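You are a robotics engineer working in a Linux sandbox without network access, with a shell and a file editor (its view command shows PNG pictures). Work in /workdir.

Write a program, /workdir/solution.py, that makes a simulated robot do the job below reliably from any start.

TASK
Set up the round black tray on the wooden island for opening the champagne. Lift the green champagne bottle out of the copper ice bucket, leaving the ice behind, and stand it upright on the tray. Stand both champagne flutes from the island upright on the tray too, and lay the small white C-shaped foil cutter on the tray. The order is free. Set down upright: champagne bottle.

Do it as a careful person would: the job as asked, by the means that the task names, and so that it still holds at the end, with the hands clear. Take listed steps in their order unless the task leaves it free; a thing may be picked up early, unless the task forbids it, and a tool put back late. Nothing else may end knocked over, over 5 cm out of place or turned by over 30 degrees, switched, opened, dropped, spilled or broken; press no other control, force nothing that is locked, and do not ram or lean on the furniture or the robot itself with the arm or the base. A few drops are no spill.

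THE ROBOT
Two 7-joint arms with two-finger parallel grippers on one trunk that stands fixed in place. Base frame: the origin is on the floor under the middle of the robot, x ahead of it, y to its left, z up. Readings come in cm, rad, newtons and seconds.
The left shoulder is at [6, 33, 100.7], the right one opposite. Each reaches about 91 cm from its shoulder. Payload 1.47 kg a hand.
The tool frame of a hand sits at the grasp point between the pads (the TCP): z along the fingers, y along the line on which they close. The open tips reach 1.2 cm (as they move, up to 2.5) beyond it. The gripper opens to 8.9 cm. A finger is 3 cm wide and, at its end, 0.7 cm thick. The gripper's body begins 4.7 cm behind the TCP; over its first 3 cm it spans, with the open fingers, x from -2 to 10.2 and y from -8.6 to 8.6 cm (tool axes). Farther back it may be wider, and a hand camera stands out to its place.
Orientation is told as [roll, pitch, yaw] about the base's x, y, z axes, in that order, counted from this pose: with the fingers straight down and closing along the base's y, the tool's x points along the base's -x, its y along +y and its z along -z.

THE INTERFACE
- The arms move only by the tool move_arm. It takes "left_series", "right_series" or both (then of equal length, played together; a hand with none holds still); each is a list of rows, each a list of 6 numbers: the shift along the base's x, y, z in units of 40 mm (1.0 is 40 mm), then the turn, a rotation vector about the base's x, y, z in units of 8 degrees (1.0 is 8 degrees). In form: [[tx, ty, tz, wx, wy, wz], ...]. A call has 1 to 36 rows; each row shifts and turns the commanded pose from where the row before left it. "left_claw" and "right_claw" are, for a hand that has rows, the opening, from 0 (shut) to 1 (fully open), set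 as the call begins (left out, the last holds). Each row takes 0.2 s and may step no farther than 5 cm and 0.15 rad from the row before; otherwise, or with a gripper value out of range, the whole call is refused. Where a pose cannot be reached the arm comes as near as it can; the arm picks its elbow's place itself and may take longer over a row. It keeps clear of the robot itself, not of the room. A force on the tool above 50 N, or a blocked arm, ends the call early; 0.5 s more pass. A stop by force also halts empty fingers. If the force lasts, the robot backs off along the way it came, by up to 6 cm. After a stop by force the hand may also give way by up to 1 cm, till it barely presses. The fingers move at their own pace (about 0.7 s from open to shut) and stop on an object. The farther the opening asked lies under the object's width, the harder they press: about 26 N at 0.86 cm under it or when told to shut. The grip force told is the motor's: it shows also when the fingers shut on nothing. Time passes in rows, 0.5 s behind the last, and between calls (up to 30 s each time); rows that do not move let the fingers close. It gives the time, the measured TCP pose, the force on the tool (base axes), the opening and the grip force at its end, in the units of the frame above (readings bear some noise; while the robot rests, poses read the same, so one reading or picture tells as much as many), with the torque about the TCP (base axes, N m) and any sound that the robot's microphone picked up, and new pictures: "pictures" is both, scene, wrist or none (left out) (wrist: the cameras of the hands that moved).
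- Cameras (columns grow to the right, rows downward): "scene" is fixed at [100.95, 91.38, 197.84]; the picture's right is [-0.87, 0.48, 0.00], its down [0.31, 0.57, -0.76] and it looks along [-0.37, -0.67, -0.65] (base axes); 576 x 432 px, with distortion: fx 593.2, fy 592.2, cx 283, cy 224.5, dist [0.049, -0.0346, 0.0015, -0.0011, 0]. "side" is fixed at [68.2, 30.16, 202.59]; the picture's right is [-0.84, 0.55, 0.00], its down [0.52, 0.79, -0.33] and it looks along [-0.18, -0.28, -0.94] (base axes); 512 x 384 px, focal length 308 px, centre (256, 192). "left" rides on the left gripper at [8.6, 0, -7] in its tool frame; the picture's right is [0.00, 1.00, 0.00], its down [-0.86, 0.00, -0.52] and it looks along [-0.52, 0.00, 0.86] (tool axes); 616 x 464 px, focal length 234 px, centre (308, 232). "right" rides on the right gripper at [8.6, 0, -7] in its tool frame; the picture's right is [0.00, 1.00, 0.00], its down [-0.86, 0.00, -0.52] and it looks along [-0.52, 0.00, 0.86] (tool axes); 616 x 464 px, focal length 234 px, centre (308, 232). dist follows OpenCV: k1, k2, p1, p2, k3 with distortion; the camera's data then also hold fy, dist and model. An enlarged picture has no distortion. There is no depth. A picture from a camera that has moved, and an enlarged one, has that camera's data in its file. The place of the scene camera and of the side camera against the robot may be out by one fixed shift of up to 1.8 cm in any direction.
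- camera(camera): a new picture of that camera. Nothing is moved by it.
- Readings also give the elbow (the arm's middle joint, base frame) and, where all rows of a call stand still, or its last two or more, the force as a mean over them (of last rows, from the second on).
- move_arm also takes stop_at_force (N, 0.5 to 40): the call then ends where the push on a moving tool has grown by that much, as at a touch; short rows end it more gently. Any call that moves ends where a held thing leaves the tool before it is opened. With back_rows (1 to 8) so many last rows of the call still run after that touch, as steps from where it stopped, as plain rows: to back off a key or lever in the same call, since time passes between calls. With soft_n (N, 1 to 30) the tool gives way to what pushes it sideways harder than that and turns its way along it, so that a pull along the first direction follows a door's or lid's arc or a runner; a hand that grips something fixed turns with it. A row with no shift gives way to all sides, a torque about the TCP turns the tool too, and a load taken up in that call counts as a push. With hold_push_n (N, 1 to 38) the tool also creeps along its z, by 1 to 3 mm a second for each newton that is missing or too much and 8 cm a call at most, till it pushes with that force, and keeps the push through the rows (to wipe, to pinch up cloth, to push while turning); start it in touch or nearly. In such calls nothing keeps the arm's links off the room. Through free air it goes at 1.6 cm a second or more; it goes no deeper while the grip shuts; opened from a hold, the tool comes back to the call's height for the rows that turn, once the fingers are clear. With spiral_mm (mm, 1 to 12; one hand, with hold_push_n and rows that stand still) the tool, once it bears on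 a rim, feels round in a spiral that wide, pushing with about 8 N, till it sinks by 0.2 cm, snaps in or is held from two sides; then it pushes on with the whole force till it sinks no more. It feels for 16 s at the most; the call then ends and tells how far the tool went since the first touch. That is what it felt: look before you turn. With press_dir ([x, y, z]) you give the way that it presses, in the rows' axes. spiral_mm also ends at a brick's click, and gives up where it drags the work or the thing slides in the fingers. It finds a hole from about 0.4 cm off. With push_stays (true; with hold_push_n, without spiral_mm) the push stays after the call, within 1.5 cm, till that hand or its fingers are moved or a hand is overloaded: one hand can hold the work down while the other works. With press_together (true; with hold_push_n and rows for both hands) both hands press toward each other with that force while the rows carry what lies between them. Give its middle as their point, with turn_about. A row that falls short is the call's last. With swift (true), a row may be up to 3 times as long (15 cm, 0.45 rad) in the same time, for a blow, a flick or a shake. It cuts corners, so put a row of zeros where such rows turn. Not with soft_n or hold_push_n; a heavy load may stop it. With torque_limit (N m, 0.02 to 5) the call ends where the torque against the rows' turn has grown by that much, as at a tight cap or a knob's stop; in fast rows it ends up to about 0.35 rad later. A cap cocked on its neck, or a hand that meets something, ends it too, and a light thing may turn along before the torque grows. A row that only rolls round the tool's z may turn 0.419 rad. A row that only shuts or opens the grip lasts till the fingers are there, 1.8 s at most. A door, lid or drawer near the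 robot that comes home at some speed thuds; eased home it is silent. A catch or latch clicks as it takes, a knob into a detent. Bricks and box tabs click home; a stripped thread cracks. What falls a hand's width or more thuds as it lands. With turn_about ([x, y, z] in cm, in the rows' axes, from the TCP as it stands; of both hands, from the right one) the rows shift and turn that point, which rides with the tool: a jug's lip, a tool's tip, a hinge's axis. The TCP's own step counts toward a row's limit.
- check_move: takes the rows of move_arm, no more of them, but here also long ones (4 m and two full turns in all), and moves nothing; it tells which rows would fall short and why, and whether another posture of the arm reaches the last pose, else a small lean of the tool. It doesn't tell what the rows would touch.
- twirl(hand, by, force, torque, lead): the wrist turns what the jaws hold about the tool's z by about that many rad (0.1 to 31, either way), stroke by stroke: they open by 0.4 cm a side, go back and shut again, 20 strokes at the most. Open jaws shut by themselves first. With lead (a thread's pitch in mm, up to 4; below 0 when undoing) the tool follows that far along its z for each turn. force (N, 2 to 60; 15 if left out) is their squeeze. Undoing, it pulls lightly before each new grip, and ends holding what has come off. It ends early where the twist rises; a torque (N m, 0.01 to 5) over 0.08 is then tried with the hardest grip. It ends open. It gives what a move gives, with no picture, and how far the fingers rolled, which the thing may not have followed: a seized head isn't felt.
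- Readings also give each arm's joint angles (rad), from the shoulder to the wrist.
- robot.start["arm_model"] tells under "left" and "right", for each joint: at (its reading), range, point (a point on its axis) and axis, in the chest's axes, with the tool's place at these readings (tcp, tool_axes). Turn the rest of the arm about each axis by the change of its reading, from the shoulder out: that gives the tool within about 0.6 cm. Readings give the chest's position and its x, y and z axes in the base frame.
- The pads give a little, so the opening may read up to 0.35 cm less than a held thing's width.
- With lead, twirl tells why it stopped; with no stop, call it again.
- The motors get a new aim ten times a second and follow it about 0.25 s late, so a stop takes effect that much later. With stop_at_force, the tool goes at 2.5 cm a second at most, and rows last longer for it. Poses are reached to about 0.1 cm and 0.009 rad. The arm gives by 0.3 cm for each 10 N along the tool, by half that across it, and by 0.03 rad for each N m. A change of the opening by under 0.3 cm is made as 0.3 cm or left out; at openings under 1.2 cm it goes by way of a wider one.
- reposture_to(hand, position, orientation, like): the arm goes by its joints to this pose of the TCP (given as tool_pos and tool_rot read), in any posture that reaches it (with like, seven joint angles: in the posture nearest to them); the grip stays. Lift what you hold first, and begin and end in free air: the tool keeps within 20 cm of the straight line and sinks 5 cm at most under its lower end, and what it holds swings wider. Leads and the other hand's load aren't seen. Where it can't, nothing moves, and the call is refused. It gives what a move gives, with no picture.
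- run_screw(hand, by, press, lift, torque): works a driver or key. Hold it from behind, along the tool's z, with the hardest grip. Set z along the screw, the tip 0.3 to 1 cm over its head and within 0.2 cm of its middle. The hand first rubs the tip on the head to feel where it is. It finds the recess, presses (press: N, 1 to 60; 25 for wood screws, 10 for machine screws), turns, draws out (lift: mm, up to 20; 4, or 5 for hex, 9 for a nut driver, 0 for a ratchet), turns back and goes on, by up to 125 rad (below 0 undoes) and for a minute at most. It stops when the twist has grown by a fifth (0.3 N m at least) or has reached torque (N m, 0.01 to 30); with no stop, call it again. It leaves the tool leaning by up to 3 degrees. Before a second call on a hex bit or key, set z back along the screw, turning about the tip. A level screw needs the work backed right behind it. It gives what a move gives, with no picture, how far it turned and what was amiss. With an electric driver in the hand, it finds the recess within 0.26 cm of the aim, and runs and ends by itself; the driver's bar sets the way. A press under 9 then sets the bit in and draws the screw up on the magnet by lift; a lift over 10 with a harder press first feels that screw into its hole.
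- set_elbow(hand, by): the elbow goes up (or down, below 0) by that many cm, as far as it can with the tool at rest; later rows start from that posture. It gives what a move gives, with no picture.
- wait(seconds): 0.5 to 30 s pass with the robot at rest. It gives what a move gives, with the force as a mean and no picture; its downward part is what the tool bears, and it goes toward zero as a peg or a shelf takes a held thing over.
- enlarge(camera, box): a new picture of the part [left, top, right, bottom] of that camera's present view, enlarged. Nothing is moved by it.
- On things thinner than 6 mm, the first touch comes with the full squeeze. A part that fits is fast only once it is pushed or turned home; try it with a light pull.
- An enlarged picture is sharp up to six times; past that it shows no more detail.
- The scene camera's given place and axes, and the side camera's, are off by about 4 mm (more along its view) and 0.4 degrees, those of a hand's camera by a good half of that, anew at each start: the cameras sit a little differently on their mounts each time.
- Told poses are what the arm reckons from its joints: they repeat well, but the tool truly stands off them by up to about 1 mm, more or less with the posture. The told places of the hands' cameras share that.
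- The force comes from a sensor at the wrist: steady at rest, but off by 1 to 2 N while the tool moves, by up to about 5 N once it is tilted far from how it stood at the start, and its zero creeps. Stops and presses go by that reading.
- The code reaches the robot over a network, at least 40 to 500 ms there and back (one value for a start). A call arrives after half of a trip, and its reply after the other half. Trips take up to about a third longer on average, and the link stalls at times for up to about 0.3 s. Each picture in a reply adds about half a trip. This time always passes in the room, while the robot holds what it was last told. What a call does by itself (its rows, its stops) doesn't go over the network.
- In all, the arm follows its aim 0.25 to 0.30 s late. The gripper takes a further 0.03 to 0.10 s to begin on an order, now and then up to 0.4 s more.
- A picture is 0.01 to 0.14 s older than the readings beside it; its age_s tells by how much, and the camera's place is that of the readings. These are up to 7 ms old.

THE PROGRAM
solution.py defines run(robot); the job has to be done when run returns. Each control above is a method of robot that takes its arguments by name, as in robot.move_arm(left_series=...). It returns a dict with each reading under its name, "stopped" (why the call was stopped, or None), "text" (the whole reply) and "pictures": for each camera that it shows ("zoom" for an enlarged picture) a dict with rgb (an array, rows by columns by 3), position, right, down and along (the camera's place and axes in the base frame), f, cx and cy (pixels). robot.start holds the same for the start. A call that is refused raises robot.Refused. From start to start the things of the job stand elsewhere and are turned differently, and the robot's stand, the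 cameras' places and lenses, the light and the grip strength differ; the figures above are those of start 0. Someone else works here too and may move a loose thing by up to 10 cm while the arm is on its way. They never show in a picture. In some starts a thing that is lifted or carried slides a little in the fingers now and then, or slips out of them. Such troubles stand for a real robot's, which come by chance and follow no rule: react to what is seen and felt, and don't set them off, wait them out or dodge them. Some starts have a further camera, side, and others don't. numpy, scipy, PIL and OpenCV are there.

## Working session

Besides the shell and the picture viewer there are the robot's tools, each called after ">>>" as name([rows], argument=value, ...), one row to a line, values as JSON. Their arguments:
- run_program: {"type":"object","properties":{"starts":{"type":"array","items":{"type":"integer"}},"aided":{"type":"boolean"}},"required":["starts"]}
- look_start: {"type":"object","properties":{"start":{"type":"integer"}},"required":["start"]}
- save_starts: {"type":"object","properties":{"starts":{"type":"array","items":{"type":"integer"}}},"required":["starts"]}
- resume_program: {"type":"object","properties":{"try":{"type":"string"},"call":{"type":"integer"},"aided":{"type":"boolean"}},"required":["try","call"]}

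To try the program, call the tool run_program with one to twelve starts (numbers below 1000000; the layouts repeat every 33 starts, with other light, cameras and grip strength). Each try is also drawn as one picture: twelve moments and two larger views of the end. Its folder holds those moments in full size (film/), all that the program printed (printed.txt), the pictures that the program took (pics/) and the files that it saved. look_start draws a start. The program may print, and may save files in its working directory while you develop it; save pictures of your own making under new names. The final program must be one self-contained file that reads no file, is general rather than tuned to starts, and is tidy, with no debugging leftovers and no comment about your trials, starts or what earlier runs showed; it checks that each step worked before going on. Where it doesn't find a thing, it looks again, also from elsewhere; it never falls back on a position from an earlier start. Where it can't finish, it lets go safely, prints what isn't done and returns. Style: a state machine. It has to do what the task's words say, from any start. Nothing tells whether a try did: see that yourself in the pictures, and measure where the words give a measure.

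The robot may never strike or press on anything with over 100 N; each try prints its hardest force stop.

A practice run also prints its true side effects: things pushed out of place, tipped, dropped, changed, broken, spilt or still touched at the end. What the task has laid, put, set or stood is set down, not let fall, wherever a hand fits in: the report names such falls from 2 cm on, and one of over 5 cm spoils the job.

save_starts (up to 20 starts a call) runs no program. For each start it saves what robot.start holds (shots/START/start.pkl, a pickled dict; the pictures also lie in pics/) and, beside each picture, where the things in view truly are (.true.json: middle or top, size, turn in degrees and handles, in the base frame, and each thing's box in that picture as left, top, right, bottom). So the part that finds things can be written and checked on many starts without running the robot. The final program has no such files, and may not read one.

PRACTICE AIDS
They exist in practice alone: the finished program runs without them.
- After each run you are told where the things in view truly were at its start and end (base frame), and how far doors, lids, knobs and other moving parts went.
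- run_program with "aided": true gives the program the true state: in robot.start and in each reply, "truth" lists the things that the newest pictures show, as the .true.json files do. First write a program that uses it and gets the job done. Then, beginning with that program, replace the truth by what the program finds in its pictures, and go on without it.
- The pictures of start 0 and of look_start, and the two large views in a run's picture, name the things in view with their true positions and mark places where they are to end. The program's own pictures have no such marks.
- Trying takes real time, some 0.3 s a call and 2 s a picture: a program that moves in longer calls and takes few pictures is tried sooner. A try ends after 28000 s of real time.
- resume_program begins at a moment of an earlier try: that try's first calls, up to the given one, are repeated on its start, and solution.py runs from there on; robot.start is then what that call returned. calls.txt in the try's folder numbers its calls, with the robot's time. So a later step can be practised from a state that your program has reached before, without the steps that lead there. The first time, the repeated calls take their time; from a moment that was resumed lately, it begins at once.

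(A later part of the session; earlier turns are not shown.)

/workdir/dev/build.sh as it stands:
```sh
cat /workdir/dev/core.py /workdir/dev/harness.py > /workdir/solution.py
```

>>> run_program(starts=[111,112,113,114,115,116,117,118,119,120,121,122], aided=false)

```text
start 111: the program ran to its end; ended at 232 s after 166 calls; force stops 0; side effects: none; picture: runs/029_start111/film.png
truly, at the start (base frame, cm): champagne bottle middle [57.1, -44.0, 112.0], turned 90.0 degrees; round tray middle [69.0, -5.0, 89.2], turned 90.0 degrees; foil cutter middle [47.5, 8.7, 88.6], turned 72.0 degrees; champagne flute middle [67.2, 34.4, 102.3], turned 170.0 degrees; champagne flute middle [94.7, 24.8, 102.3], turned -127.0 degrees; right bucket ring handle middle [58.1, -32.2, 103.3], turned to 0.1 degrees (shut 0.0, open 150.0); foil hood middle [57.6, -43.9, 127.3], turned 90.0 degrees; foil cutter jaw middle [50.2, 7.4, 88.6], turned to -0.0 degrees (shut 0.0, open 22.0); ice cube middle [56.1, -37.8, 94.8], turned -168.0 degrees; ice cube middle [52.9, -40.1, 94.8], turned -168.0 degrees; copper ice bucket middle [57.2, -44.3, 99.3], turned 86.0 degrees; ice cube middle [51.0, -44.1, 93.6], turned 99.0 degrees; ice cube middle [60.4, -38.7, 94.4], turned 155.0 degrees
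truly, at the end (base frame, cm): champagne bottle middle [66.8, -14.0, 103.4], turned 96.0 degrees; round tray middle [69.0, -5.0, 89.2], turned 90.0 degrees; foil cutter middle [59.0, -1.1, 89.0], turned 13.0 degrees; champagne flute middle [78.7, -5.6, 102.7], turned 122.0 degrees; champagne flute middle [72.1, 5.0, 102.7], turned -154.0 degrees; foil hood middle [67.3, -13.8, 118.7], turned 96.0 degrees; right bucket ring handle middle [58.1, -32.2, 103.3], turned to 0.1 degrees (shut 0.0, open 150.0)
truly, parts that move: right bucket ring handle turns from 0 (shut) to 150 (open) degrees: 0.1 at the start, 0.1 to 0.1 on the way, 0.1 at the end; foil cutter jaw turns from 0 (shut) to 22 (open) degrees: -0 at the start, -0 to -0 on the way, -0 at the end; left bucket ring handle turns from 0 (shut) to 150 (open) degrees: -0.1 at the start, -0.1 to -0.1 on the way, -0.1 at the end; right island drawer slides from 0 (shut) to 330 (open) mm: 0 at the start, 0 to 0 on the way, 0 at the end
The tray is set up.

start 112: the program ran to its end; ended at 248 s after 162 calls; force stops 0; side effects: none; picture: runs/029_start112/film.png
truly, at the start (base frame, cm): champagne bottle middle [62.1, -34.0, 112.0], turned 90.0 degrees; round tray middle [74.0, 5.0, 89.2], turned 90.0 degrees; foil cutter middle [56.9, 27.3, 88.6], turned -170.0 degrees; champagne flute middle [53.8, 35.1, 102.3], turned -93.0 degrees; champagne flute middle [71.6, 44.6, 102.3], turned 107.0 degrees; right bucket ring handle middle [63.0, -22.2, 103.3], turned to 0.1 degrees (shut 0.0, open 150.0); foil hood middle [62.6, -33.9, 127.3], turned 90.0 degrees; ice cube middle [56.0, -34.1, 93.6], turned 99.0 degrees; foil cutter jaw middle [56.8, 30.3, 88.6], turned to -0.0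 degrees (shut 0.0, open 22.0); copper ice bucket middle [62.2, -34.3, 99.3], turned 86.0 degrees; ice cube middle [57.1, -37.7, 94.8], turned -170.0 degrees
truly, at the end (base frame, cm): champagne bottle middle [72.5, -4.7, 103.4], turned 81.0 degrees; round tray middle [74.0, 5.0, 89.2], turned 90.0 degrees; foil cutter middle [64.0, 5.0, 89.0], turned 177.0 degrees; champagne flute middle [83.2, 5.6, 102.7], turned -141.0 degrees; champagne flute middle [75.0, 14.9, 102.7], turned 82.0 degrees; right bucket ring handle middle [63.0, -22.2, 103.3], turned to 0.1 degrees (shut 0.0, open 150.0)
truly, parts that move: right bucket ring handle turns from 0 (shut) to 150 (open) degrees: 0.1 at the start, 0.1 to 0.1 on the way, 0.1 at the end; foil cutter jaw turns from 0 (shut) to 22 (open) degrees: -0 at the start, -0 to -0 on the way, -0 at the end; left bucket ring handle turns from 0 (shut) to 150 (open) degrees: -0.1 at the start, -0.1 to -0.1 on the way, -0.1 at the end; right island drawer slides from 0 (shut) to 330 (open) mm: 0 at the start, 0 to 0 on the way, 0 at the end
The tray is set up.

start 113: the program ran to its end; ended at 282 s after 163 calls; force stops 0; side effects: none; picture: runs/029_start113/film.png
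truly, at the start (base frame, cm): champagne bottle middle [57.1, -49.0, 112.0], turned 90.0 degrees; round tray middle [69.0, -10.0, 89.2], turned 90.0 degrees; foil cutter middle [47.3, 25.6, 88.6], turned -113.0 degrees; champagne flute middle [73.9, 31.5, 102.3], turned 10.0 degrees; champagne flute middle [59.7, 16.8, 102.3], turned -104.0 degrees; foil cutter jaw middle [44.8, 27.1, 88.5], turned to -0.0 degrees (shut 0.0, open 22.0)
truly, at the end (base frame, cm): champagne bottle middle [66.2, -19.3, 103.4], turned 84.0 degrees; round tray middle [69.0, -10.0, 89.2], turned 90.0 degrees; foil cutter middle [61.0, -6.6, 89.0], turned -112.0 degrees; champagne flute middle [72.6, -0.2, 102.7], turned -24.0 degrees; champagne flute middle [78.8, -10.9, 102.7], turned -135.0 degrees; foil hood middle [66.7, -19.2, 118.7], turned 84.0 degrees; right bucket ring handle middle [58.0, -37.2, 103.3], turned to 0.1 degrees (shut 0.0, open 150.0)
truly, parts that move: foil cutter jaw turns from 0 (shut) to 22 (open) degrees: -0 at the start, -0 to -0 on the way, -0 at the end; right bucket ring handle turns from 0 (shut) to 150 (open) degrees: 0.1 at the start, 0.1 to 0.1 on the way, 0.1 at the end; left bucket ring handle turns from 0 (shut) to 150 (open) degrees: -0.1 at the start, -0.1 to -0.1 on the way, -0.1 at the end; right island drawer slides from 0 (shut) to 330 (open) mm: 0 at the start, 0 to 0 on the way, 0 at the end
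The tray is set up.

start 114: the program ran to its end; ended at 269 s after 200 calls; force stops 0; side effects: harm booked: foil torn (champagne, law fizz: 0 to 1); picture: runs/029_start114/film.png
truly, at the start (base frame, cm): champagne bottle middle [42.1, -54.0, 112.0], turned 90.0 degrees; round tray middle [54.0, -15.0, 89.2], turned 90.0 degrees; foil cutter middle [33.7, 8.6, 88.6], turned 50.0 degrees; champagne flute middle [64.3, 22.7, 102.3], turned -133.0 degrees; champagne flute middle [78.9, 16.9, 102.3], turned -40.0 degrees; right bucket ring handle middle [43.1, -42.2, 103.3], turned to 0.1 degrees (shut 0.0, open 150.0); foil hood middle [42.6, -53.9, 127.3], turned 90.0 degrees; foil cutter jaw middle [35.7, 6.4, 88.6], turned to -0.0 degrees (shut 0.0, open 22.0); ice cube middle [41.1, -47.8, 94.8], turned -168.0 degrees; ice cube middle [37.9, -50.1, 94.8], turned -168.0 degrees; ice cube middle [45.4, -48.7, 94.4], turned 155.0 degrees
truly, at the end (base frame, cm): champagne bottle middle [49.0, -23.4, 103.4], turned 98.0 degrees; round tray middle [54.0, -15.0, 89.2], turned 90.0 degrees; foil cutter middle [44.6, -9.0, 89.0], turned -1.0 degrees; champagne flute middle [62.6, -17.9, 102.7], turned 174.0 degrees; champagne flute middle [59.1, -6.0, 102.7], turned -60.0 degrees; foil hood middle [49.5, -23.3, 118.8], turned 98.0 degrees; right bucket ring handle middle [43.1, -42.2, 103.3], turned to 0.1 degrees (shut 0.0, open 150.0)
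truly, parts that move: right bucket ring handle turns from 0 (shut) to 150 (open) degrees: 0.1 at the start, 0.1 to 0.1 on the way, 0.1 at the end; foil cutter jaw turns from 0 (shut) to 22 (open) degrees: -0 at the start, -0 to -0 on the way, -0 at the end
The tray is set up.

start 115: the program ran to its end; ended at 215 s after 158 calls; force stops 0; side effects: none; picture: runs/029_start115/film.png
truly, at the start (base frame, cm): champagne bottle middle [57.1, -39.0, 112.0], turned 90.0 degrees; round tray middle [69.0, 0.0, 89.2], turned 90.0 degrees; foil cutter middle [47.0, 10.3, 88.6], turned 106.0 degrees; champagne flute middle [55.0, 40.2, 102.3], turned -146.0 degrees; champagne flute middle [90.3, 36.2, 102.3], turned 90.0 degrees; foil hood middle [57.6, -38.9, 127.3], turned 90.0 degrees; right bucket ring handle middle [58.1, -27.2, 103.3], turned to 0.1 degrees (shut 0.0, open 150.0)
truly, at the end (base frame, cm): champagne bottle middle [67.4, -9.4, 103.4], turned 75.0 degrees; round tray middle [69.0, 0.0, 89.2], turned 90.0 degrees; foil cutter middle [58.5, 2.0, 89.0], turned 80.0 degrees; champagne flute middle [78.7, -0.3, 102.7], turned 164.0 degrees; champagne flute middle [71.8, 9.8, 102.7], turned 68.0 degrees; right bucket ring handle middle [58.1, -27.2, 103.3], turned to 0.1 degrees (shut 0.0, open 150.0); foil hood middle [67.9, -9.4, 118.7], turned 75.0 degrees
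truly, parts that move: right bucket ring handle turns from 0 (shut) to 150 (open) degrees: 0.1 at the start, 0.1 to 0.1 on the way, 0.1 at the end; left bucket ring handle turns from 0 (shut) to 150 (open) degrees: -0.1 at the start, -0.1 to -0.1 on the way, -0.1 at the end; foil cutter jaw turns from 0 (shut) to 22 (open) degrees: -0 at the start, -0 to -0 on the way, -0 at the end; right island drawer slides from 0 (shut) to 330 (open) mm: 0 at the start, 0 to 0 on the way, 0 at the end
The tray is set up.

start 116: the program ran to its end; ended at 242 s after 184 calls; force stops 0; side effects: none; picture: runs/029_start116/film.png
truly, at the start (base frame, cm): champagne bottle middle [57.1, -34.0, 112.0], turned 90.0 degrees; round tray middle [69.0, 5.0, 89.2], turned 90.0 degrees; foil cutter middle [58.5, 40.6, 88.6], turned -89.0 degrees; champagne flute middle [54.5, 30.5, 102.3], turned -163.0 degrees; champagne flute middle [66.9, 45.0, 102.3], turned -56.0 degrees; right bucket ring handle middle [58.1, -22.2, 103.3], turned to 0.1 degrees (shut 0.0, open 150.0); foil hood middle [57.6, -33.9, 127.3], turned 90.0 degrees; ice cube middle [56.1, -27.8, 94.8], turned -168.0 degrees
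truly, at the end (base frame, cm): champagne bottle middle [67.9, -4.4, 103.4], turned 78.0 degrees; round tray middle [69.0, 5.0, 89.2], turned 90.0 degrees; foil cutter middle [57.9, 6.6, 89.0], turned 74.0 degrees; champagne flute middle [78.9, 7.4, 102.7], turned 163.0 degrees; champagne flute middle [70.4, 15.5, 102.7], turned -83.0 degrees; right bucket ring handle middle [58.1, -22.2, 103.3], turned to 0.1 degrees (shut 0.0, open 150.0); left bucket ring handle middle [56.4, -46.4, 103.3], turned to -0.1 degrees (shut 0.0, open 150.0); foil hood middle [68.4, -4.4, 118.7], turned 78.0 degrees; copper ice bucket middle [57.2, -34.3, 99.3], turned 86.0 degrees
truly, parts that move: right bucket ring handle turns from 0 (shut) to 150 (open) degrees: 0.1 at the start, 0.1 to 0.1 on the way, 0.1 at the end; left bucket ring handle turns from 0 (shut) to 150 (open) degrees: -0.1 at the start, -0.1 to -0.1 on the way, -0.1 at the end; foil cutter jaw turns from 0 (shut) to 22 (open) degrees: -0 at the start, -0 to -0 on the way, -0 at the end; right island drawer slides from 0 (shut) to 330 (open) mm: 0 at the start, 0 to 0 on the way, 0 at the end
The tray is set up.

start 117: the program ran to its end; ended at 229 s after 169 calls; force stops 0; side effects: none; picture: runs/029_start117/film.png
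truly, at the start (base frame, cm): champagne bottle middle [52.1, -39.0, 112.0], turned 90.0 degrees; round tray middle [64.0, 0.0, 89.2], turned 90.0 degrees; foil cutter middle [44.5, 37.3, 88.6], turned -132.0 degrees; champagne flute middle [54.3, 32.9, 102.3], turned -54.0 degrees; champagne flute middle [89.6, 21.0, 102.3], turned 21.0 degrees; right bucket ring handle middle [53.1, -27.2, 103.3], turned to 0.1 degrees (shut 0.0, open 150.0); foil hood middle [52.6, -38.9, 127.3], turned 90.0 degrees; foil cutter jaw middle [42.6, 39.6, 88.6], turned to -0.0 degrees (shut 0.0, open 22.0); ice cube middle [51.1, -32.8, 94.8], turned -168.0 degrees; ice cube middle [47.9, -35.1, 94.8], turned -168.0 degrees
truly, at the end (base frame, cm): champagne bottle middle [58.0, -7.6, 103.4], turned 125.0 degrees; round tray middle [64.0, 0.0, 89.2], turned 90.0 degrees; foil cutter middle [54.3, 1.3, 89.0], turned 170.0 degrees; champagne flute middle [73.8, 0.1, 102.7], turned -98.0 degrees; champagne flute middle [66.6, 9.6, 102.7], turned 17.0 degrees; foil hood middle [58.3, -7.2, 118.7], turned 125.0 degrees; right bucket ring handle middle [53.1, -27.2, 103.3], turned to 0.1 degrees (shut 0.0, open 150.0); copper ice bucket middle [52.2, -39.3, 99.3], turned 86.0 degrees; ice cube middle [47.9, -35.1, 94.8], turned -168.0 degrees
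truly, parts that move: right bucket ring handle turns from 0 (shut) to 150 (open) degrees: 0.1 at the start, 0.1 to 0.1 on the way, 0.1 at the end; foil cutter jaw turns from 0 (shut) to 22 (open) degrees: -0 at the start, -0 to -0 on the way, -0 at the end; left bucket ring handle turns from 0 (shut) to 150 (open) degrees: -0.1 at the start, -0.1 to -0.1 on the way, -0.1 at the end; right island drawer slides from 0 (shut) to 330 (open) mm: 0 at the start, 0 to 0 on the way, 0 at the end
The tray is set up.

start 118: the program ran to its end; ended at 220 s after 156 calls; force stops 0; side effects: none; picture: runs/029_start118/film.png
truly, at the start (base frame, cm): champagne bottle middle [57.1, -44.0, 112.0], turned 90.0 degrees; round tray middle [69.0, -5.0, 89.2], turned 90.0 degrees; foil cutter middle [59.4, 21.2, 88.6], turned 83.0 degrees; champagne flute middle [69.0, 33.2, 102.3], turned 85.0 degrees; champagne flute middle [73.7, 18.2, 102.3], turned 169.0 degrees; right bucket ring handle middle [58.0, -32.2, 103.3], turned to 0.1 degrees (shut 0.0, open 150.0); foil hood middle [57.6, -43.9, 127.3], turned 90.0 degrees; ice cube middle [56.0, -37.8, 94.8], turned -169.0 degrees; ice cube middle [52.9, -40.1, 94.8], turned -169.0 degrees
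truly, at the end (base frame, cm): champagne bottle middle [66.2, -14.6, 103.4], turned 87.0 degrees; round tray middle [69.0, -5.0, 89.2], turned 90.0 degrees; foil cutter middle [58.1, -2.4, 89.0], turned 77.0 degrees; champagne flute middle [71.3, 4.3, 102.7], turned 62.0 degrees; champagne flute middle [78.1, -5.9, 102.7], turned 110.0 degrees; foil hood middle [66.7, -14.5, 118.7], turned 87.0 degrees; right bucket ring handle middle [58.0, -32.2, 103.3], turned to 0.1 degrees (shut 0.0, open 150.0)
truly, parts that move: right bucket ring handle turns from 0 (shut) to 150 (open) degrees: 0.1 at the start, 0.1 to 0.1 on the way, 0.1 at the end; left bucket ring handle turns from 0 (shut) to 150 (open) degrees: -0.1 at the start, -0.1 to -0.1 on the way, -0.1 at the end; foil cutter jaw turns from 0 (shut) to 22 (open) degrees: -0 at the start, -0 to -0 on the way, -0 at the end; right island drawer slides from 0 (shut) to 330 (open) mm: 0 at the start, 0 to 0 on the way, 0 at the end
The tray is set up.

start 119: the program ran to its end; ended at 255 s after 201 calls; force stops 0; side effects: none; picture: runs/029_start119/film.png
truly, at the start (base frame, cm): champagne bottle middle [62.1, -44.0, 112.0], turned 90.0 degrees; round tray middle [74.0, -5.0, 89.2], turned 90.0 degrees; foil cutter middle [56.9, 34.6, 88.6], turned -75.0 degrees; champagne flute middle [65.4, 20.4, 102.3], turned -128.0 degrees; champagne flute middle [81.4, 35.2, 102.3], turned 117.0 degrees; foil cutter jaw middle [53.9, 34.2, 88.6], turned to -0.0 degrees (shut 0.0, open 22.0)
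truly, at the end (base frame, cm): champagne bottle middle [71.3, -14.1, 103.4], turned 117.0 degrees; round tray middle [74.0, -5.0, 89.2], turned 90.0 degrees; foil cutter middle [63.0, -2.7, 89.0], turned 82.0 degrees; champagne flute middle [82.9, -5.6, 102.7], turned -159.0 degrees; champagne flute middle [76.0, 4.9, 102.7], turned 92.0 degrees; foil hood middle [71.7, -13.8, 118.7], turned 117.0 degrees; right bucket ring handle middle [63.0, -32.2, 103.3], turned to 0.1 degrees (shut 0.0, open 150.0)
truly, parts that move: foil cutter jaw turns from 0 (shut) to 22 (open) degrees: -0 at the start, -0 to -0 on the way, -0 at the end; right bucket ring handle turns from 0 (shut) to 150 (open) degrees: 0.1 at the start, 0.1 to 0.1 on the way, 0.1 at the end; right island drawer slides from 0 (shut) to 330 (open) mm: 0 at the start, 0 to 0 on the way, 0 at the end
The tray is set up.

start 120: the program ran to its end; ended at 272 s after 189 calls; force stops 0; side effects: none; picture: runs/029_start120/film.png
truly, at the start (base frame, cm): champagne bottle middle [62.1, -39.0, 112.0], turned 90.0 degrees; round tray middle [74.0, 0.0, 89.2], turned 90.0 degrees; foil cutter middle [53.4, 23.5, 88.6], turned -80.0 degrees; champagne flute middle [60.8, 34.7, 102.3], turned 102.0 degrees; champagne flute middle [73.4, 36.3, 102.3], turned 45.0 degrees; foil hood middle [62.6, -38.9, 127.3], turned 90.0 degrees; right bucket ring handle middle [63.0, -27.2, 103.3], turned to 0.1 degrees (shut 0.0, open 150.0); foil cutter jaw middle [50.4, 23.4, 88.6], turned to -0.0 degrees (shut 0.0, open 22.0); ice cube middle [61.0, -32.8, 94.8], turned -169.0 degrees; ice cube middle [56.0, -39.1, 93.6], turned 99.0 degrees
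truly, at the end (base frame, cm): champagne bottle middle [73.0, -9.7, 103.4], turned 129.0 degrees; round tray middle [74.0, 0.0, 89.2], turned 90.0 degrees; foil cutter middle [65.9, 1.2, 89.0], turned -150.0 degrees; champagne flute middle [84.1, 0.0, 102.7], turned 60.0 degrees; champagne flute middle [76.5, 9.9, 102.7], turned 26.0 degrees; right bucket ring handle middle [63.0, -27.2, 103.3], turned to 0.1 degrees (shut 0.0, open 150.0); foil hood middle [73.3, -9.3, 118.7], turned 129.0 degrees
truly, parts that move: right bucket ring handle turns from 0 (shut) to 150 (open) degrees: 0.1 at the start, 0.1 to 0.1 on the way, 0.1 at the end; foil cutter jaw turns from 0 (shut) to 22 (open) degrees: -0 at the start, -0 to -0 on the way, -0 at the end; left bucket ring handle turns from 0 (shut) to 150 (open) degrees: -0.1 at the start, -0.1 to -0.1 on the way, -0.1 at the end; right island drawer slides from 0 (shut) to 330 (open) mm: 0 at the start, 0 to 0 on the way, 0 at the end
The tray is set up.

start 121: the program ran to its end; ended at 282 s after 206 calls; force stops 0; side effects: none; picture: runs/029_start121/film.png
truly, at the start (base frame, cm): champagne bottle middle [57.1, -34.0, 112.0], turned 90.0 degrees; round tray middle [69.0, 5.0, 89.2], turned 90.0 degrees; foil cutter middle [47.5, 29.8, 88.6], turned -174.0 degrees; champagne flute middle [61.1, 36.0, 102.3], turned 148.0 degrees; champagne flute middle [87.4, 39.1, 102.3], turned 11.0 degrees; right bucket ring handle middle [58.0, -22.2, 103.3], turned to 0.1 degrees (shut 0.0, open 150.0); foil hood middle [57.6, -33.9, 127.3], turned 90.0 degrees; ice cube middle [52.9, -30.1, 94.8], turned -169.0 degrees; ice cube middle [56.0, -27.8, 94.8], turned -169.0 degrees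; copper ice bucket middle [57.2, -34.3, 99.3], turned 86.0 degrees; ice cube middle [51.0, -34.1, 93.6], turned 99.0 degrees; ice cube middle [60.4, -28.7, 94.4], turned 155.0 degrees
truly, at the end (base frame, cm): champagne bottle middle [67.8, -4.7, 103.4], turned 70.0 degrees; round tray middle [69.0, 5.0, 89.2], turned 90.0 degrees; foil cutter middle [59.7, 5.3, 89.0], turned 176.0 degrees; champagne flute middle [78.5, 5.3, 102.7], turned 106.0 degrees; champagne flute middle [71.0, 14.8, 102.7], turned -2.0 degrees; right bucket ring handle middle [58.0, -22.2, 103.3], turned to 0.1 degrees (shut 0.0, open 150.0); left bucket ring handle middle [56.3, -46.5, 103.3], turned to -0.1 degrees (shut 0.0, open 150.0); foil hood middle [68.3, -4.8, 118.7], turned 70.0 degrees; copper ice bucket middle [57.2, -34.3, 99.3], turned 86.0 degrees
truly, parts that move: right bucket ring handle turns from 0 (shut) to 150 (open) degrees: 0.1 at the start, 0.1 to 0.1 on the way, 0.1 at the end; foil cutter jaw turns from 0 (shut) to 22 (open) degrees: -0 at the start, -0 to -0 on the way, -0 at the end; left bucket ring handle turns from 0 (shut) to 150 (open) degrees: -0.1 at the start, -0.1 to -0.1 on the way, -0.1 at the end; right island drawer slides from 0 (shut) to 330 (open) mm: 0 at the start, 0 to 0 on the way, 0 at the end
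The tray is set up.

start 122: the program ran to its end; ended at 227 s after 156 calls; force stops 0; side effects: none; picture: runs/029_start122/film.png
truly, at the start (base frame, cm): champagne bottle middle [37.1, -49.0, 112.0], turned 90.0 degrees; round tray middle [49.0, -10.0, 89.2], turned 90.0 degrees; foil cutter middle [27.4, -2.4, 88.6], turned 79.0 degrees; champagne flute middle [32.6, 17.6, 102.3], turned -159.0 degrees; champagne flute middle [75.2, 14.4, 102.3], turned 67.0 degrees; foil hood middle [37.6, -48.9, 127.3], turned 90.0 degrees; right bucket ring handle middle [38.1, -37.2, 103.3], turned to 0.1 degrees (shut 0.0, open 150.0); foil cutter jaw middle [30.3, -3.4, 88.6], turned to -0.0 degrees (shut 0.0, open 22.0)
truly, at the end (base frame, cm): champagne bottle middle [44.5, -18.9, 103.4], turned 121.0 degrees; round tray middle [49.0, -10.0, 89.2], turned 90.0 degrees; foil cutter middle [39.3, -4.7, 89.0], turned 51.0 degrees; champagne flute middle [57.8, -12.8, 102.7], turned 137.0 degrees; champagne flute middle [54.0, -1.3, 102.7], turned 46.0 degrees; foil hood middle [44.8, -18.6, 118.7], turned 121.0 degrees; right bucket ring handle middle [38.1, -37.2, 103.3], turned to 0.1 degrees (shut 0.0, open 150.0); copper ice bucket middle [37.2, -49.3, 99.3], turned 86.0 degrees
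truly, parts that move: right bucket ring handle turns from 0 (shut) to 150 (open) degrees: 0.1 at the start, 0.1 to 0.1 on the way, 0.1 at the end; foil cutter jaw turns from 0 (shut) to 22 (open) degrees: -0 at the start, -0 to -0 on the way, -0 at the end; right island drawer slides from 0 (shut) to 330 (open) mm: 0 at the start, 0 to 0 on the way, 0 at the end
The tray is set up.
```

```bash
cd /workdir; sed -n 15,100p runs/029_start114/calls.txt | tr '\n' ';' | sed 's/ s move_arm/ M/g; s/ s camera/ C/g'; sh dev/build.sh
```

```text
15 26.6 C;16 28.8 M;17 28.9 C;18 31.2 M;19 31.3 C;20 33.6 M;21 33.6 C;22 35.9 M;23 36.0 C;24 38.3 M;25 38.4 C;26 38.7 C;27 40.4 M;28 40.5 C;29 42.0 M;30 42.1 C;31 43.8 M;32 45.8 M;33 48.4 M;34 48.5 C;35 49.8 M;36 51.3 M;37 52.5 M;38 54.9 M;39 57.1 M;40 57.2 C;41 59.5 M;42 59.5 C;43 59.7 C;44 61.2 M;45 61.3 C;46 63.0 M;47 63.0 C;48 64.8 M;49 66.6 M;50 68.4 M;51 68.5 C;52 70.0 M;53 71.8 M;54 74.0 M;55 74.1 C;56 76.2 M;57 76.3 C;58 76.7 C;59 78.3 M;60 78.4 C;61 80.0 M;62 80.1 C;63 81.8 M;64 83.6 M;65 86.2 M;66 86.3 C;67 94.5 M;68 94.6 C;69 94.8 C;70 97.7 M;71 97.8 C;72 100.0 M;73 100.1 C;74 102.4 M;75 102.5 C;76 104.5 M;77 104.6 C;78 104.8 C;79 108.8 M;80 113.2 M;81 114.4 M;82 115.6 M;83 119.3 M;84 122.2 M;85 122.3 C;86 127.2 M;87 129.3 M;88 131.8 M;89 131.9 C;90 134.0 M;91 134.1 C;92 136.3 M;93 136.4 C;94 136.6 C;95 138.5 M;96 138.6 C;97 140.4 M;98 140.5 C;99 142.2 M;100 145.5 M;
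```

View /workdir/runs/029_start114/film.png

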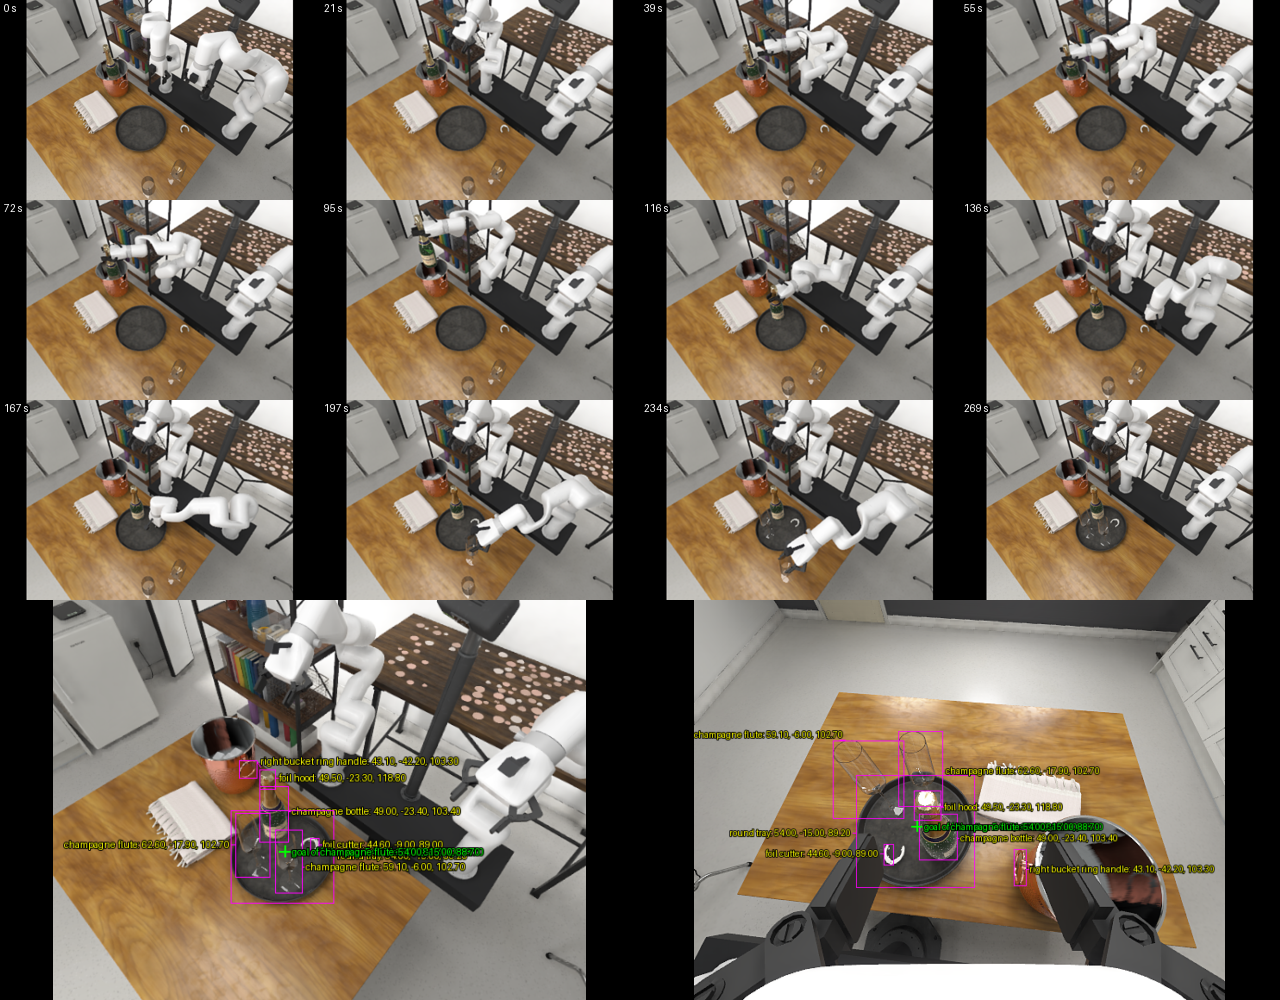

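>>> run_program(starts=[114], aided=true)

```text
start 114: the program ran to its end; ended at 311 s after 230 calls; force stops 0; side effects: none; picture: runs/030_start114/film.png
truly, at the start (base frame, cm): champagne bottle middle [42.1, -54.0, 112.0], turned 90.0 degrees; round tray middle [54.0, -15.0, 89.2], turned 90.0 degrees; foil cutter middle [33.7, 8.6, 88.6], turned 50.0 degrees; champagne flute middle [64.3, 22.7, 102.3], turned -133.0 degrees; champagne flute middle [78.9, 16.9, 102.3], turned -40.0 degrees; right bucket ring handle middle [43.1, -42.2, 103.3], turned to 0.1 degrees (shut 0.0, open 150.0); foil hood middle [42.6, -53.9, 127.3], turned 90.0 degrees; foil cutter jaw middle [35.7, 6.4, 88.6], turned to -0.0 degrees (shut 0.0, open 22.0); ice cube middle [41.1, -47.8, 94.8], turned -168.0 degrees; ice cube middle [37.9, -50.1, 94.8], turned -168.0 degrees; ice cube middle [45.4, -48.7, 94.4], turned 155.0 degrees
truly, at the end (base frame, cm): champagne bottle middle [49.3, -23.4, 103.4], turned 115.0 degrees; round tray middle [54.0, -15.0, 89.2], turned 90.0 degrees; foil cutter middle [45.2, -8.9, 89.0], turned -14.0 degrees; champagne flute middle [62.8, -17.7, 102.7], turned 162.0 degrees; champagne flute middle [59.0, -6.2, 102.7], turned -64.0 degrees; foil hood middle [49.7, -23.1, 118.7], turned 115.0 degrees; right bucket ring handle middle [43.1, -42.2, 103.3], turned to 0.1 degrees (shut 0.0, open 150.0)
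truly, parts that move: right bucket ring handle turns from 0 (shut) to 150 (open) degrees: 0.1 at the start, 0.1 to 0.1 on the way, 0.1 at the end; foil cutter jaw turns from 0 (shut) to 22 (open) degrees: -0 at the start, -0 to -0 on the way, -0 at the end
['Trouble in lift: stopped in row 6 (left hand): the held thing left the tool; the commanded pose is now the measured one', 'Trouble in carry: stopped in row 7 (left hand): the held thing left the tool; the commanded pose is now the measured one', 'Trouble in carry: stopped in row 6 (left hand): the held thing left the tool; the commanded pose is now the measured one', 'The tray is set up.'] unwound right; recover cutter lift->put_back; cutter put_back; recover cutter carry->put_back; cutter put_back; moved@cutter release; recover cutter carry->put_back; cutter put_back; moved@cutter release
```

```bash
cd /workdir; cat > solution.py <<'EOF'
def run(robot):
    r = robot.start
    ex = [l[:110] for l in r['text'].split('\n') if 'heard' in l or l.startswith('stopped')]
    print(r['clock'], r['right_tool_pos'], r['right_tool_rot'], r['right_ft_force'], r['right_wrist_torque'], r['right_finger_gap'], r['right_gripper_force'], r['right_joint angles'], ex)
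EOF
```

```text
(no output)
```

>>> resume_program(try="029_start114", call=33)

```text
start 114: the program ran to its end; ended at 48 s after 0 calls; force stops 0; side effects: champagne is still touched; picture: runs/031_start114/film.png
truly, at the start (base frame, cm): champagne bottle middle [42.1, -54.0, 112.0], turned 90.0 degrees; round tray middle [54.0, -15.0, 89.2], turned 90.0 degrees; foil cutter middle [33.7, 8.6, 88.6], turned 50.0 degrees; champagne flute middle [64.3, 22.7, 102.3], turned -133.0 degrees; champagne flute middle [78.9, 16.9, 102.3], turned -40.0 degrees; right bucket ring handle middle [43.1, -42.2, 103.3], turned to 0.1 degrees (shut 0.0, open 150.0); foil hood middle [42.6, -53.9, 127.3], turned 90.0 degrees; foil cutter jaw middle [35.7, 6.4, 88.6], turned to -0.0 degrees (shut 0.0, open 22.0); ice cube middle [41.1, -47.8, 94.8], turned -168.0 degrees; ice cube middle [37.9, -50.1, 94.8], turned -168.0 degrees; ice cube middle [45.4, -48.7, 94.4], turned 155.0 degrees
truly, at the end (base frame, cm): champagne bottle middle [42.2, -54.3, 114.0], turned 86.0 degrees; round tray middle [54.0, -15.0, 89.2], turned 90.0 degrees; foil cutter middle [33.7, 8.6, 88.6], turned 50.0 degrees; champagne flute middle [64.3, 22.7, 102.3], turned -133.0 degrees; champagne flute middle [78.9, 16.9, 102.3], turned -40.0 degrees; foil hood middle [42.7, -54.0, 129.3], turned 86.0 degrees; right bucket ring handle middle [43.1, -42.2, 103.3], turned to 0.1 degrees (shut 0.0, open 150.0); copper ice bucket middle [42.2, -54.3, 99.3], turned 86.0 degrees; ice cube middle [44.1, -55.5, 94.8], turned -178.0 degrees; ice cube middle [42.5, -60.7, 94.8], turned 122.0 degrees; ice cube middle [45.4, -48.7, 94.4], turned 155.0 degrees; ice cube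 middle [41.1, -47.8, 94.8], turned -169.0 degrees; ice cube middle [37.9, -50.1, 94.8], turned -169.0 degrees; ice cube middle [48.3, -55.5, 93.7], turned 80.0 degrees; ice cube middle [46.0, -59.5, 93.7], turned -56.0 degrees; ice cube middle [43.9, -52.4, 90.5], turned 127.0 degrees
truly, parts that move: right bucket ring handle turns from 0 (shut) to 150 (open) degrees: 0.1 at the start, 0.1 to 0.1 on the way, 0.1 at the end; foil cutter jaw turns from 0 (shut) to 22 (open) degrees: -0 at the start, -0 to -0 on the way, -0 at the end
48.4 [44.62, -55.53, 123.18] [1.815, 1.567, -1.857] [-1.8, -0.9, -13.0] [-0.14, -0.26, 0.16] 2.96 26.3 [-1.155, -0.668, 0.295, 2.714, -0.641, -0.677, 0.717] []
```

>>> resume_program(try="029_start114", call=50)

```text
start 114: the program ran to its end; ended at 69 s after 0 calls; force stops 0; side effects: harm booked: foil torn (champagne, law fizz: 0 to 1); champagne is still touched; picture: runs/032_start114/film.png
truly, at the start (base frame, cm): champagne bottle middle [42.1, -54.0, 112.0], turned 90.0 degrees; round tray middle [54.0, -15.0, 89.2], turned 90.0 degrees; foil cutter middle [33.7, 8.6, 88.6], turned 50.0 degrees; champagne flute middle [64.3, 22.7, 102.3], turned -133.0 degrees; champagne flute middle [78.9, 16.9, 102.3], turned -40.0 degrees; right bucket ring handle middle [43.1, -42.2, 103.3], turned to 0.1 degrees (shut 0.0, open 150.0); foil hood middle [42.6, -53.9, 127.3], turned 90.0 degrees; foil cutter jaw middle [35.7, 6.4, 88.6], turned to -0.0 degrees (shut 0.0, open 22.0); ice cube middle [41.1, -47.8, 94.8], turned -168.0 degrees; ice cube middle [37.9, -50.1, 94.8], turned -168.0 degrees; ice cube middle [45.4, -48.7, 94.4], turned 155.0 degrees
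truly, at the end (base frame, cm): champagne bottle middle [42.2, -53.9, 113.9], turned 84.0 degrees; round tray middle [54.0, -15.0, 89.2], turned 90.0 degrees; foil cutter middle [33.7, 8.6, 88.6], turned 50.0 degrees; champagne flute middle [64.3, 22.7, 102.3], turned -133.0 degrees; champagne flute middle [78.9, 16.9, 102.3], turned -40.0 degrees; foil hood middle [42.5, -53.8, 129.3], turned 83.0 degrees; right bucket ring handle middle [43.1, -42.2, 103.3], turned to 0.1 degrees (shut 0.0, open 150.0); copper ice bucket middle [42.2, -54.3, 99.3], turned 86.0 degrees; ice cube middle [44.2, -55.4, 94.8], turned -178.0 degrees; ice cube middle [42.9, -61.0, 94.8], turned 108.0 degrees; ice cube middle [41.1, -47.8, 94.8], turned -168.0 degrees; ice cube middle [37.9, -50.1, 94.8], turned -168.0 degrees; ice cube middle [45.4, -48.7, 94.4], turned 155.0 degrees; ice cube middle [46.2, -59.1, 93.7], turned -64.0 degrees; ice cube middle [48.4, -55.1, 93.7], turned 78.0 degrees; ice cube middle [43.9, -52.4, 90.5], turned 127.0 degrees
truly, parts that move: right bucket ring handle turns from 0 (shut) to 150 (open) degrees: 0.1 at the start, 0.1 to 0.1 on the way, 0.1 at the end; foil cutter jaw turns from 0 (shut) to 22 (open) degrees: -0 at the start, -0 to -0 on the way, -0 at the end
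69.2 [44.29, -55.56, 123.39] [-2.456, 1.564, 0.014] [-1.6, -1.1, -12.7] [-0.16, -0.21, 0.2] 2.91 25.1 [-1.471, -0.871, 0.532, 2.704, -0.702, -0.644, 1.035] []
```

>>> resume_program(try="029_start114", call=67)

```text
start 114: the program ran to its end; ended at 98 s after 0 calls; force stops 0; side effects: harm booked: foil torn (champagne, law fizz: 0 to 1); champagne is still touched; picture: runs/033_start114/film.png
truly, at the start (base frame, cm): champagne bottle middle [42.1, -54.0, 112.0], turned 90.0 degrees; round tray middle [54.0, -15.0, 89.2], turned 90.0 degrees; foil cutter middle [33.7, 8.6, 88.6], turned 50.0 degrees; champagne flute middle [64.3, 22.7, 102.3], turned -133.0 degrees; champagne flute middle [78.9, 16.9, 102.3], turned -40.0 degrees; right bucket ring handle middle [43.1, -42.2, 103.3], turned to 0.1 degrees (shut 0.0, open 150.0); foil hood middle [42.6, -53.9, 127.3], turned 90.0 degrees; foil cutter jaw middle [35.7, 6.4, 88.6], turned to -0.0 degrees (shut 0.0, open 22.0); ice cube middle [41.1, -47.8, 94.8], turned -168.0 degrees; ice cube middle [37.9, -50.1, 94.8], turned -168.0 degrees; ice cube middle [45.4, -48.7, 94.4], turned 155.0 degrees
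truly, at the end (base frame, cm): champagne bottle middle [42.0, -53.9, 129.5], turned 81.0 degrees; round tray middle [54.0, -15.0, 89.2], turned 90.0 degrees; foil cutter middle [33.7, 8.6, 88.6], turned 50.0 degrees; champagne flute middle [64.3, 22.7, 102.3], turned -133.0 degrees; champagne flute middle [78.9, 16.9, 102.3], turned -40.0 degrees; foil hood middle [43.0, -54.2, 144.9], turned 80.0 degrees; right bucket ring handle middle [43.1, -42.2, 103.3], turned to 0.1 degrees (shut 0.0, open 150.0); copper ice bucket middle [42.2, -54.3, 99.3], turned 86.0 degrees; ice cube middle [44.3, -55.3, 94.8], turned -179.0 degrees; ice cube middle [40.6, -57.6, 94.8], turned -171.0 degrees; ice cube middle [42.9, -61.0, 94.8], turned 107.0 degrees; ice cube middle [37.0, -57.7, 94.8], turned -170.0 degrees; ice cube middle [41.1, -47.8, 94.8], turned -168.0 degrees; ice cube middle [37.9, -50.0, 94.8], turned -168.0 degrees; ice cube middle [45.4, -48.7, 94.4], turned 155.0 degrees; ice cube middle [46.3, -59.0, 93.7], turned -64.0 degrees
truly, parts that move: right bucket ring handle turns from 0 (shut) to 150 (open) degrees: 0.1 at the start, 0.1 to 0.1 on the way, 0.1 at the end; foil cutter jaw turns from 0 (shut) to 22 (open) degrees: -0 at the start, -0 to -0 on the way, -0 at the end
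97.9 [44.29, -55.22, 136.78] [0.234, 1.571, 2.852] [-1.8, -1.1, -12.9] [-0.17, -0.26, 0.18] 3.71 27.9 [-0.447, -0.707, -0.204, 2.335, -0.956, -0.094, 0.82] []
```

>>> resume_program(try="029_start114", call=35)

```text
start 114: the program ran to its end; ended at 50 s after 0 calls; force stops 0; side effects: harm booked: foil torn (champagne, law fizz: 0 to 1); champagne foil is still touched; champagne is still touched; picture: runs/034_start114/film.png
truly, at the start (base frame, cm): champagne bottle middle [42.1, -54.0, 112.0], turned 90.0 degrees; round tray middle [54.0, -15.0, 89.2], turned 90.0 degrees; foil cutter middle [33.7, 8.6, 88.6], turned 50.0 degrees; champagne flute middle [64.3, 22.7, 102.3], turned -133.0 degrees; champagne flute middle [78.9, 16.9, 102.3], turned -40.0 degrees; right bucket ring handle middle [43.1, -42.2, 103.3], turned to 0.1 degrees (shut 0.0, open 150.0); foil hood middle [42.6, -53.9, 127.3], turned 90.0 degrees; foil cutter jaw middle [35.7, 6.4, 88.6], turned to -0.0 degrees (shut 0.0, open 22.0); ice cube middle [41.1, -47.8, 94.8], turned -168.0 degrees; ice cube middle [37.9, -50.1, 94.8], turned -168.0 degrees; ice cube middle [45.4, -48.7, 94.4], turned 155.0 degrees
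truly, at the end (base frame, cm): champagne bottle middle [42.3, -53.8, 112.0], turned 84.0 degrees; round tray middle [54.0, -15.0, 89.2], turned 90.0 degrees; foil cutter middle [33.7, 8.6, 88.6], turned 50.0 degrees; champagne flute middle [64.3, 22.7, 102.3], turned -133.0 degrees; champagne flute middle [78.9, 16.9, 102.3], turned -40.0 degrees; foil hood middle [42.8, -53.8, 127.6], turned 86.0 degrees; right bucket ring handle middle [43.1, -42.2, 103.3], turned to 0.1 degrees (shut 0.0, open 150.0); copper ice bucket middle [42.2, -54.3, 99.3], turned 86.0 degrees; ice cube middle [44.3, -55.4, 94.8], turned -179.0 degrees; ice cube middle [42.9, -60.9, 94.8], turned 108.0 degrees; ice cube middle [45.4, -48.7, 94.4], turned 155.0 degrees; ice cube middle [41.1, -47.8, 94.8], turned -168.0 degrees; ice cube middle [37.9, -50.0, 94.8], turned -168.0 degrees; ice cube middle [46.2, -59.1, 93.8], turned -64.0 degrees; ice cube middle [48.4, -55.1, 93.7], turned 78.0 degrees; ice cube middle [43.9, -52.4, 90.5], turned 127.0 degrees
truly, parts that move: right bucket ring handle turns from 0 (shut) to 150 (open) degrees: 0.1 at the start, 0.1 to 0.1 on the way, 0.1 at the end; foil cutter jaw turns from 0 (shut) to 22 (open) degrees: -0 at the start, -0 to -0 on the way, -0 at the end
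49.8 [44.61, -55.48, 123.89] [2.458, 1.565, -1.216] [-1.5, 0.1, 0.8] [0.06, 0.08, 0.09] 3.07 0.3 [-1.138, -0.672, 0.278, 2.698, -0.653, -0.656, 0.728] ['heard: pop', 'stopped in row 4 (right hand): the force on the tool changed by as much as was asked; the commanded pose now l']
```

>>> resume_program(try="029_start114", call=37)

```text
start 114: the program ran to its end; ended at 53 s after 0 calls; force stops 0; side effects: harm booked: foil torn (champagne, law fizz: 0 to 1); champagne is still touched; champagne foil is still touched; picture: runs/035_start114/film.png
truly, at the start (base frame, cm): champagne bottle middle [42.1, -54.0, 112.0], turned 90.0 degrees; round tray middle [54.0, -15.0, 89.2], turned 90.0 degrees; foil cutter middle [33.7, 8.6, 88.6], turned 50.0 degrees; champagne flute middle [64.3, 22.7, 102.3], turned -133.0 degrees; champagne flute middle [78.9, 16.9, 102.3], turned -40.0 degrees; right bucket ring handle middle [43.1, -42.2, 103.3], turned to 0.1 degrees (shut 0.0, open 150.0); foil hood middle [42.6, -53.9, 127.3], turned 90.0 degrees; foil cutter jaw middle [35.7, 6.4, 88.6], turned to -0.0 degrees (shut 0.0, open 22.0); ice cube middle [41.1, -47.8, 94.8], turned -168.0 degrees; ice cube middle [37.9, -50.1, 94.8], turned -168.0 degrees; ice cube middle [45.4, -48.7, 94.4], turned 155.0 degrees
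truly, at the end (base frame, cm): champagne bottle middle [42.2, -53.9, 112.0], turned 83.0 degrees; round tray middle [54.0, -15.0, 89.2], turned 90.0 degrees; foil cutter middle [33.7, 8.6, 88.6], turned 50.0 degrees; champagne flute middle [64.3, 22.7, 102.3], turned -133.0 degrees; champagne flute middle [78.9, 16.9, 102.3], turned -40.0 degrees; foil hood middle [42.6, -54.1, 127.4], turned 77.0 degrees; right bucket ring handle middle [43.1, -42.2, 103.3], turned to 0.1 degrees (shut 0.0, open 150.0); copper ice bucket middle [42.2, -54.3, 99.3], turned 86.0 degrees; ice cube middle [44.3, -55.4, 94.8], turned -178.0 degrees; ice cube middle [42.9, -60.9, 94.8], turned 108.0 degrees; ice cube middle [45.4, -48.7, 94.4], turned 155.0 degrees; ice cube middle [41.1, -47.8, 94.8], turned -168.0 degrees; ice cube middle [37.9, -50.0, 94.8], turned -168.0 degrees; ice cube middle [46.2, -59.1, 93.7], turned -64.0 degrees; ice cube middle [48.4, -55.1, 93.7], turned 78.0 degrees; ice cube middle [43.9, -52.4, 90.5], turned 127.0 degrees
truly, parts that move: right bucket ring handle turns from 0 (shut) to 150 (open) degrees: 0.1 at the start, 0.1 to 0.1 on the way, 0.1 at the end; foil cutter jaw turns from 0 (shut) to 22 (open) degrees: -0 at the start, -0 to -0 on the way, -0 at the end
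52.5 [44.63, -55.49, 123.85] [2.608, 1.555, -1.064] [-0.4, -1.4, 2.4] [-0.54, -0.14, 0.19] 2.53 24.0 [-1.147, -0.667, 0.29, 2.705, -0.63, -0.675, 0.705] []
```

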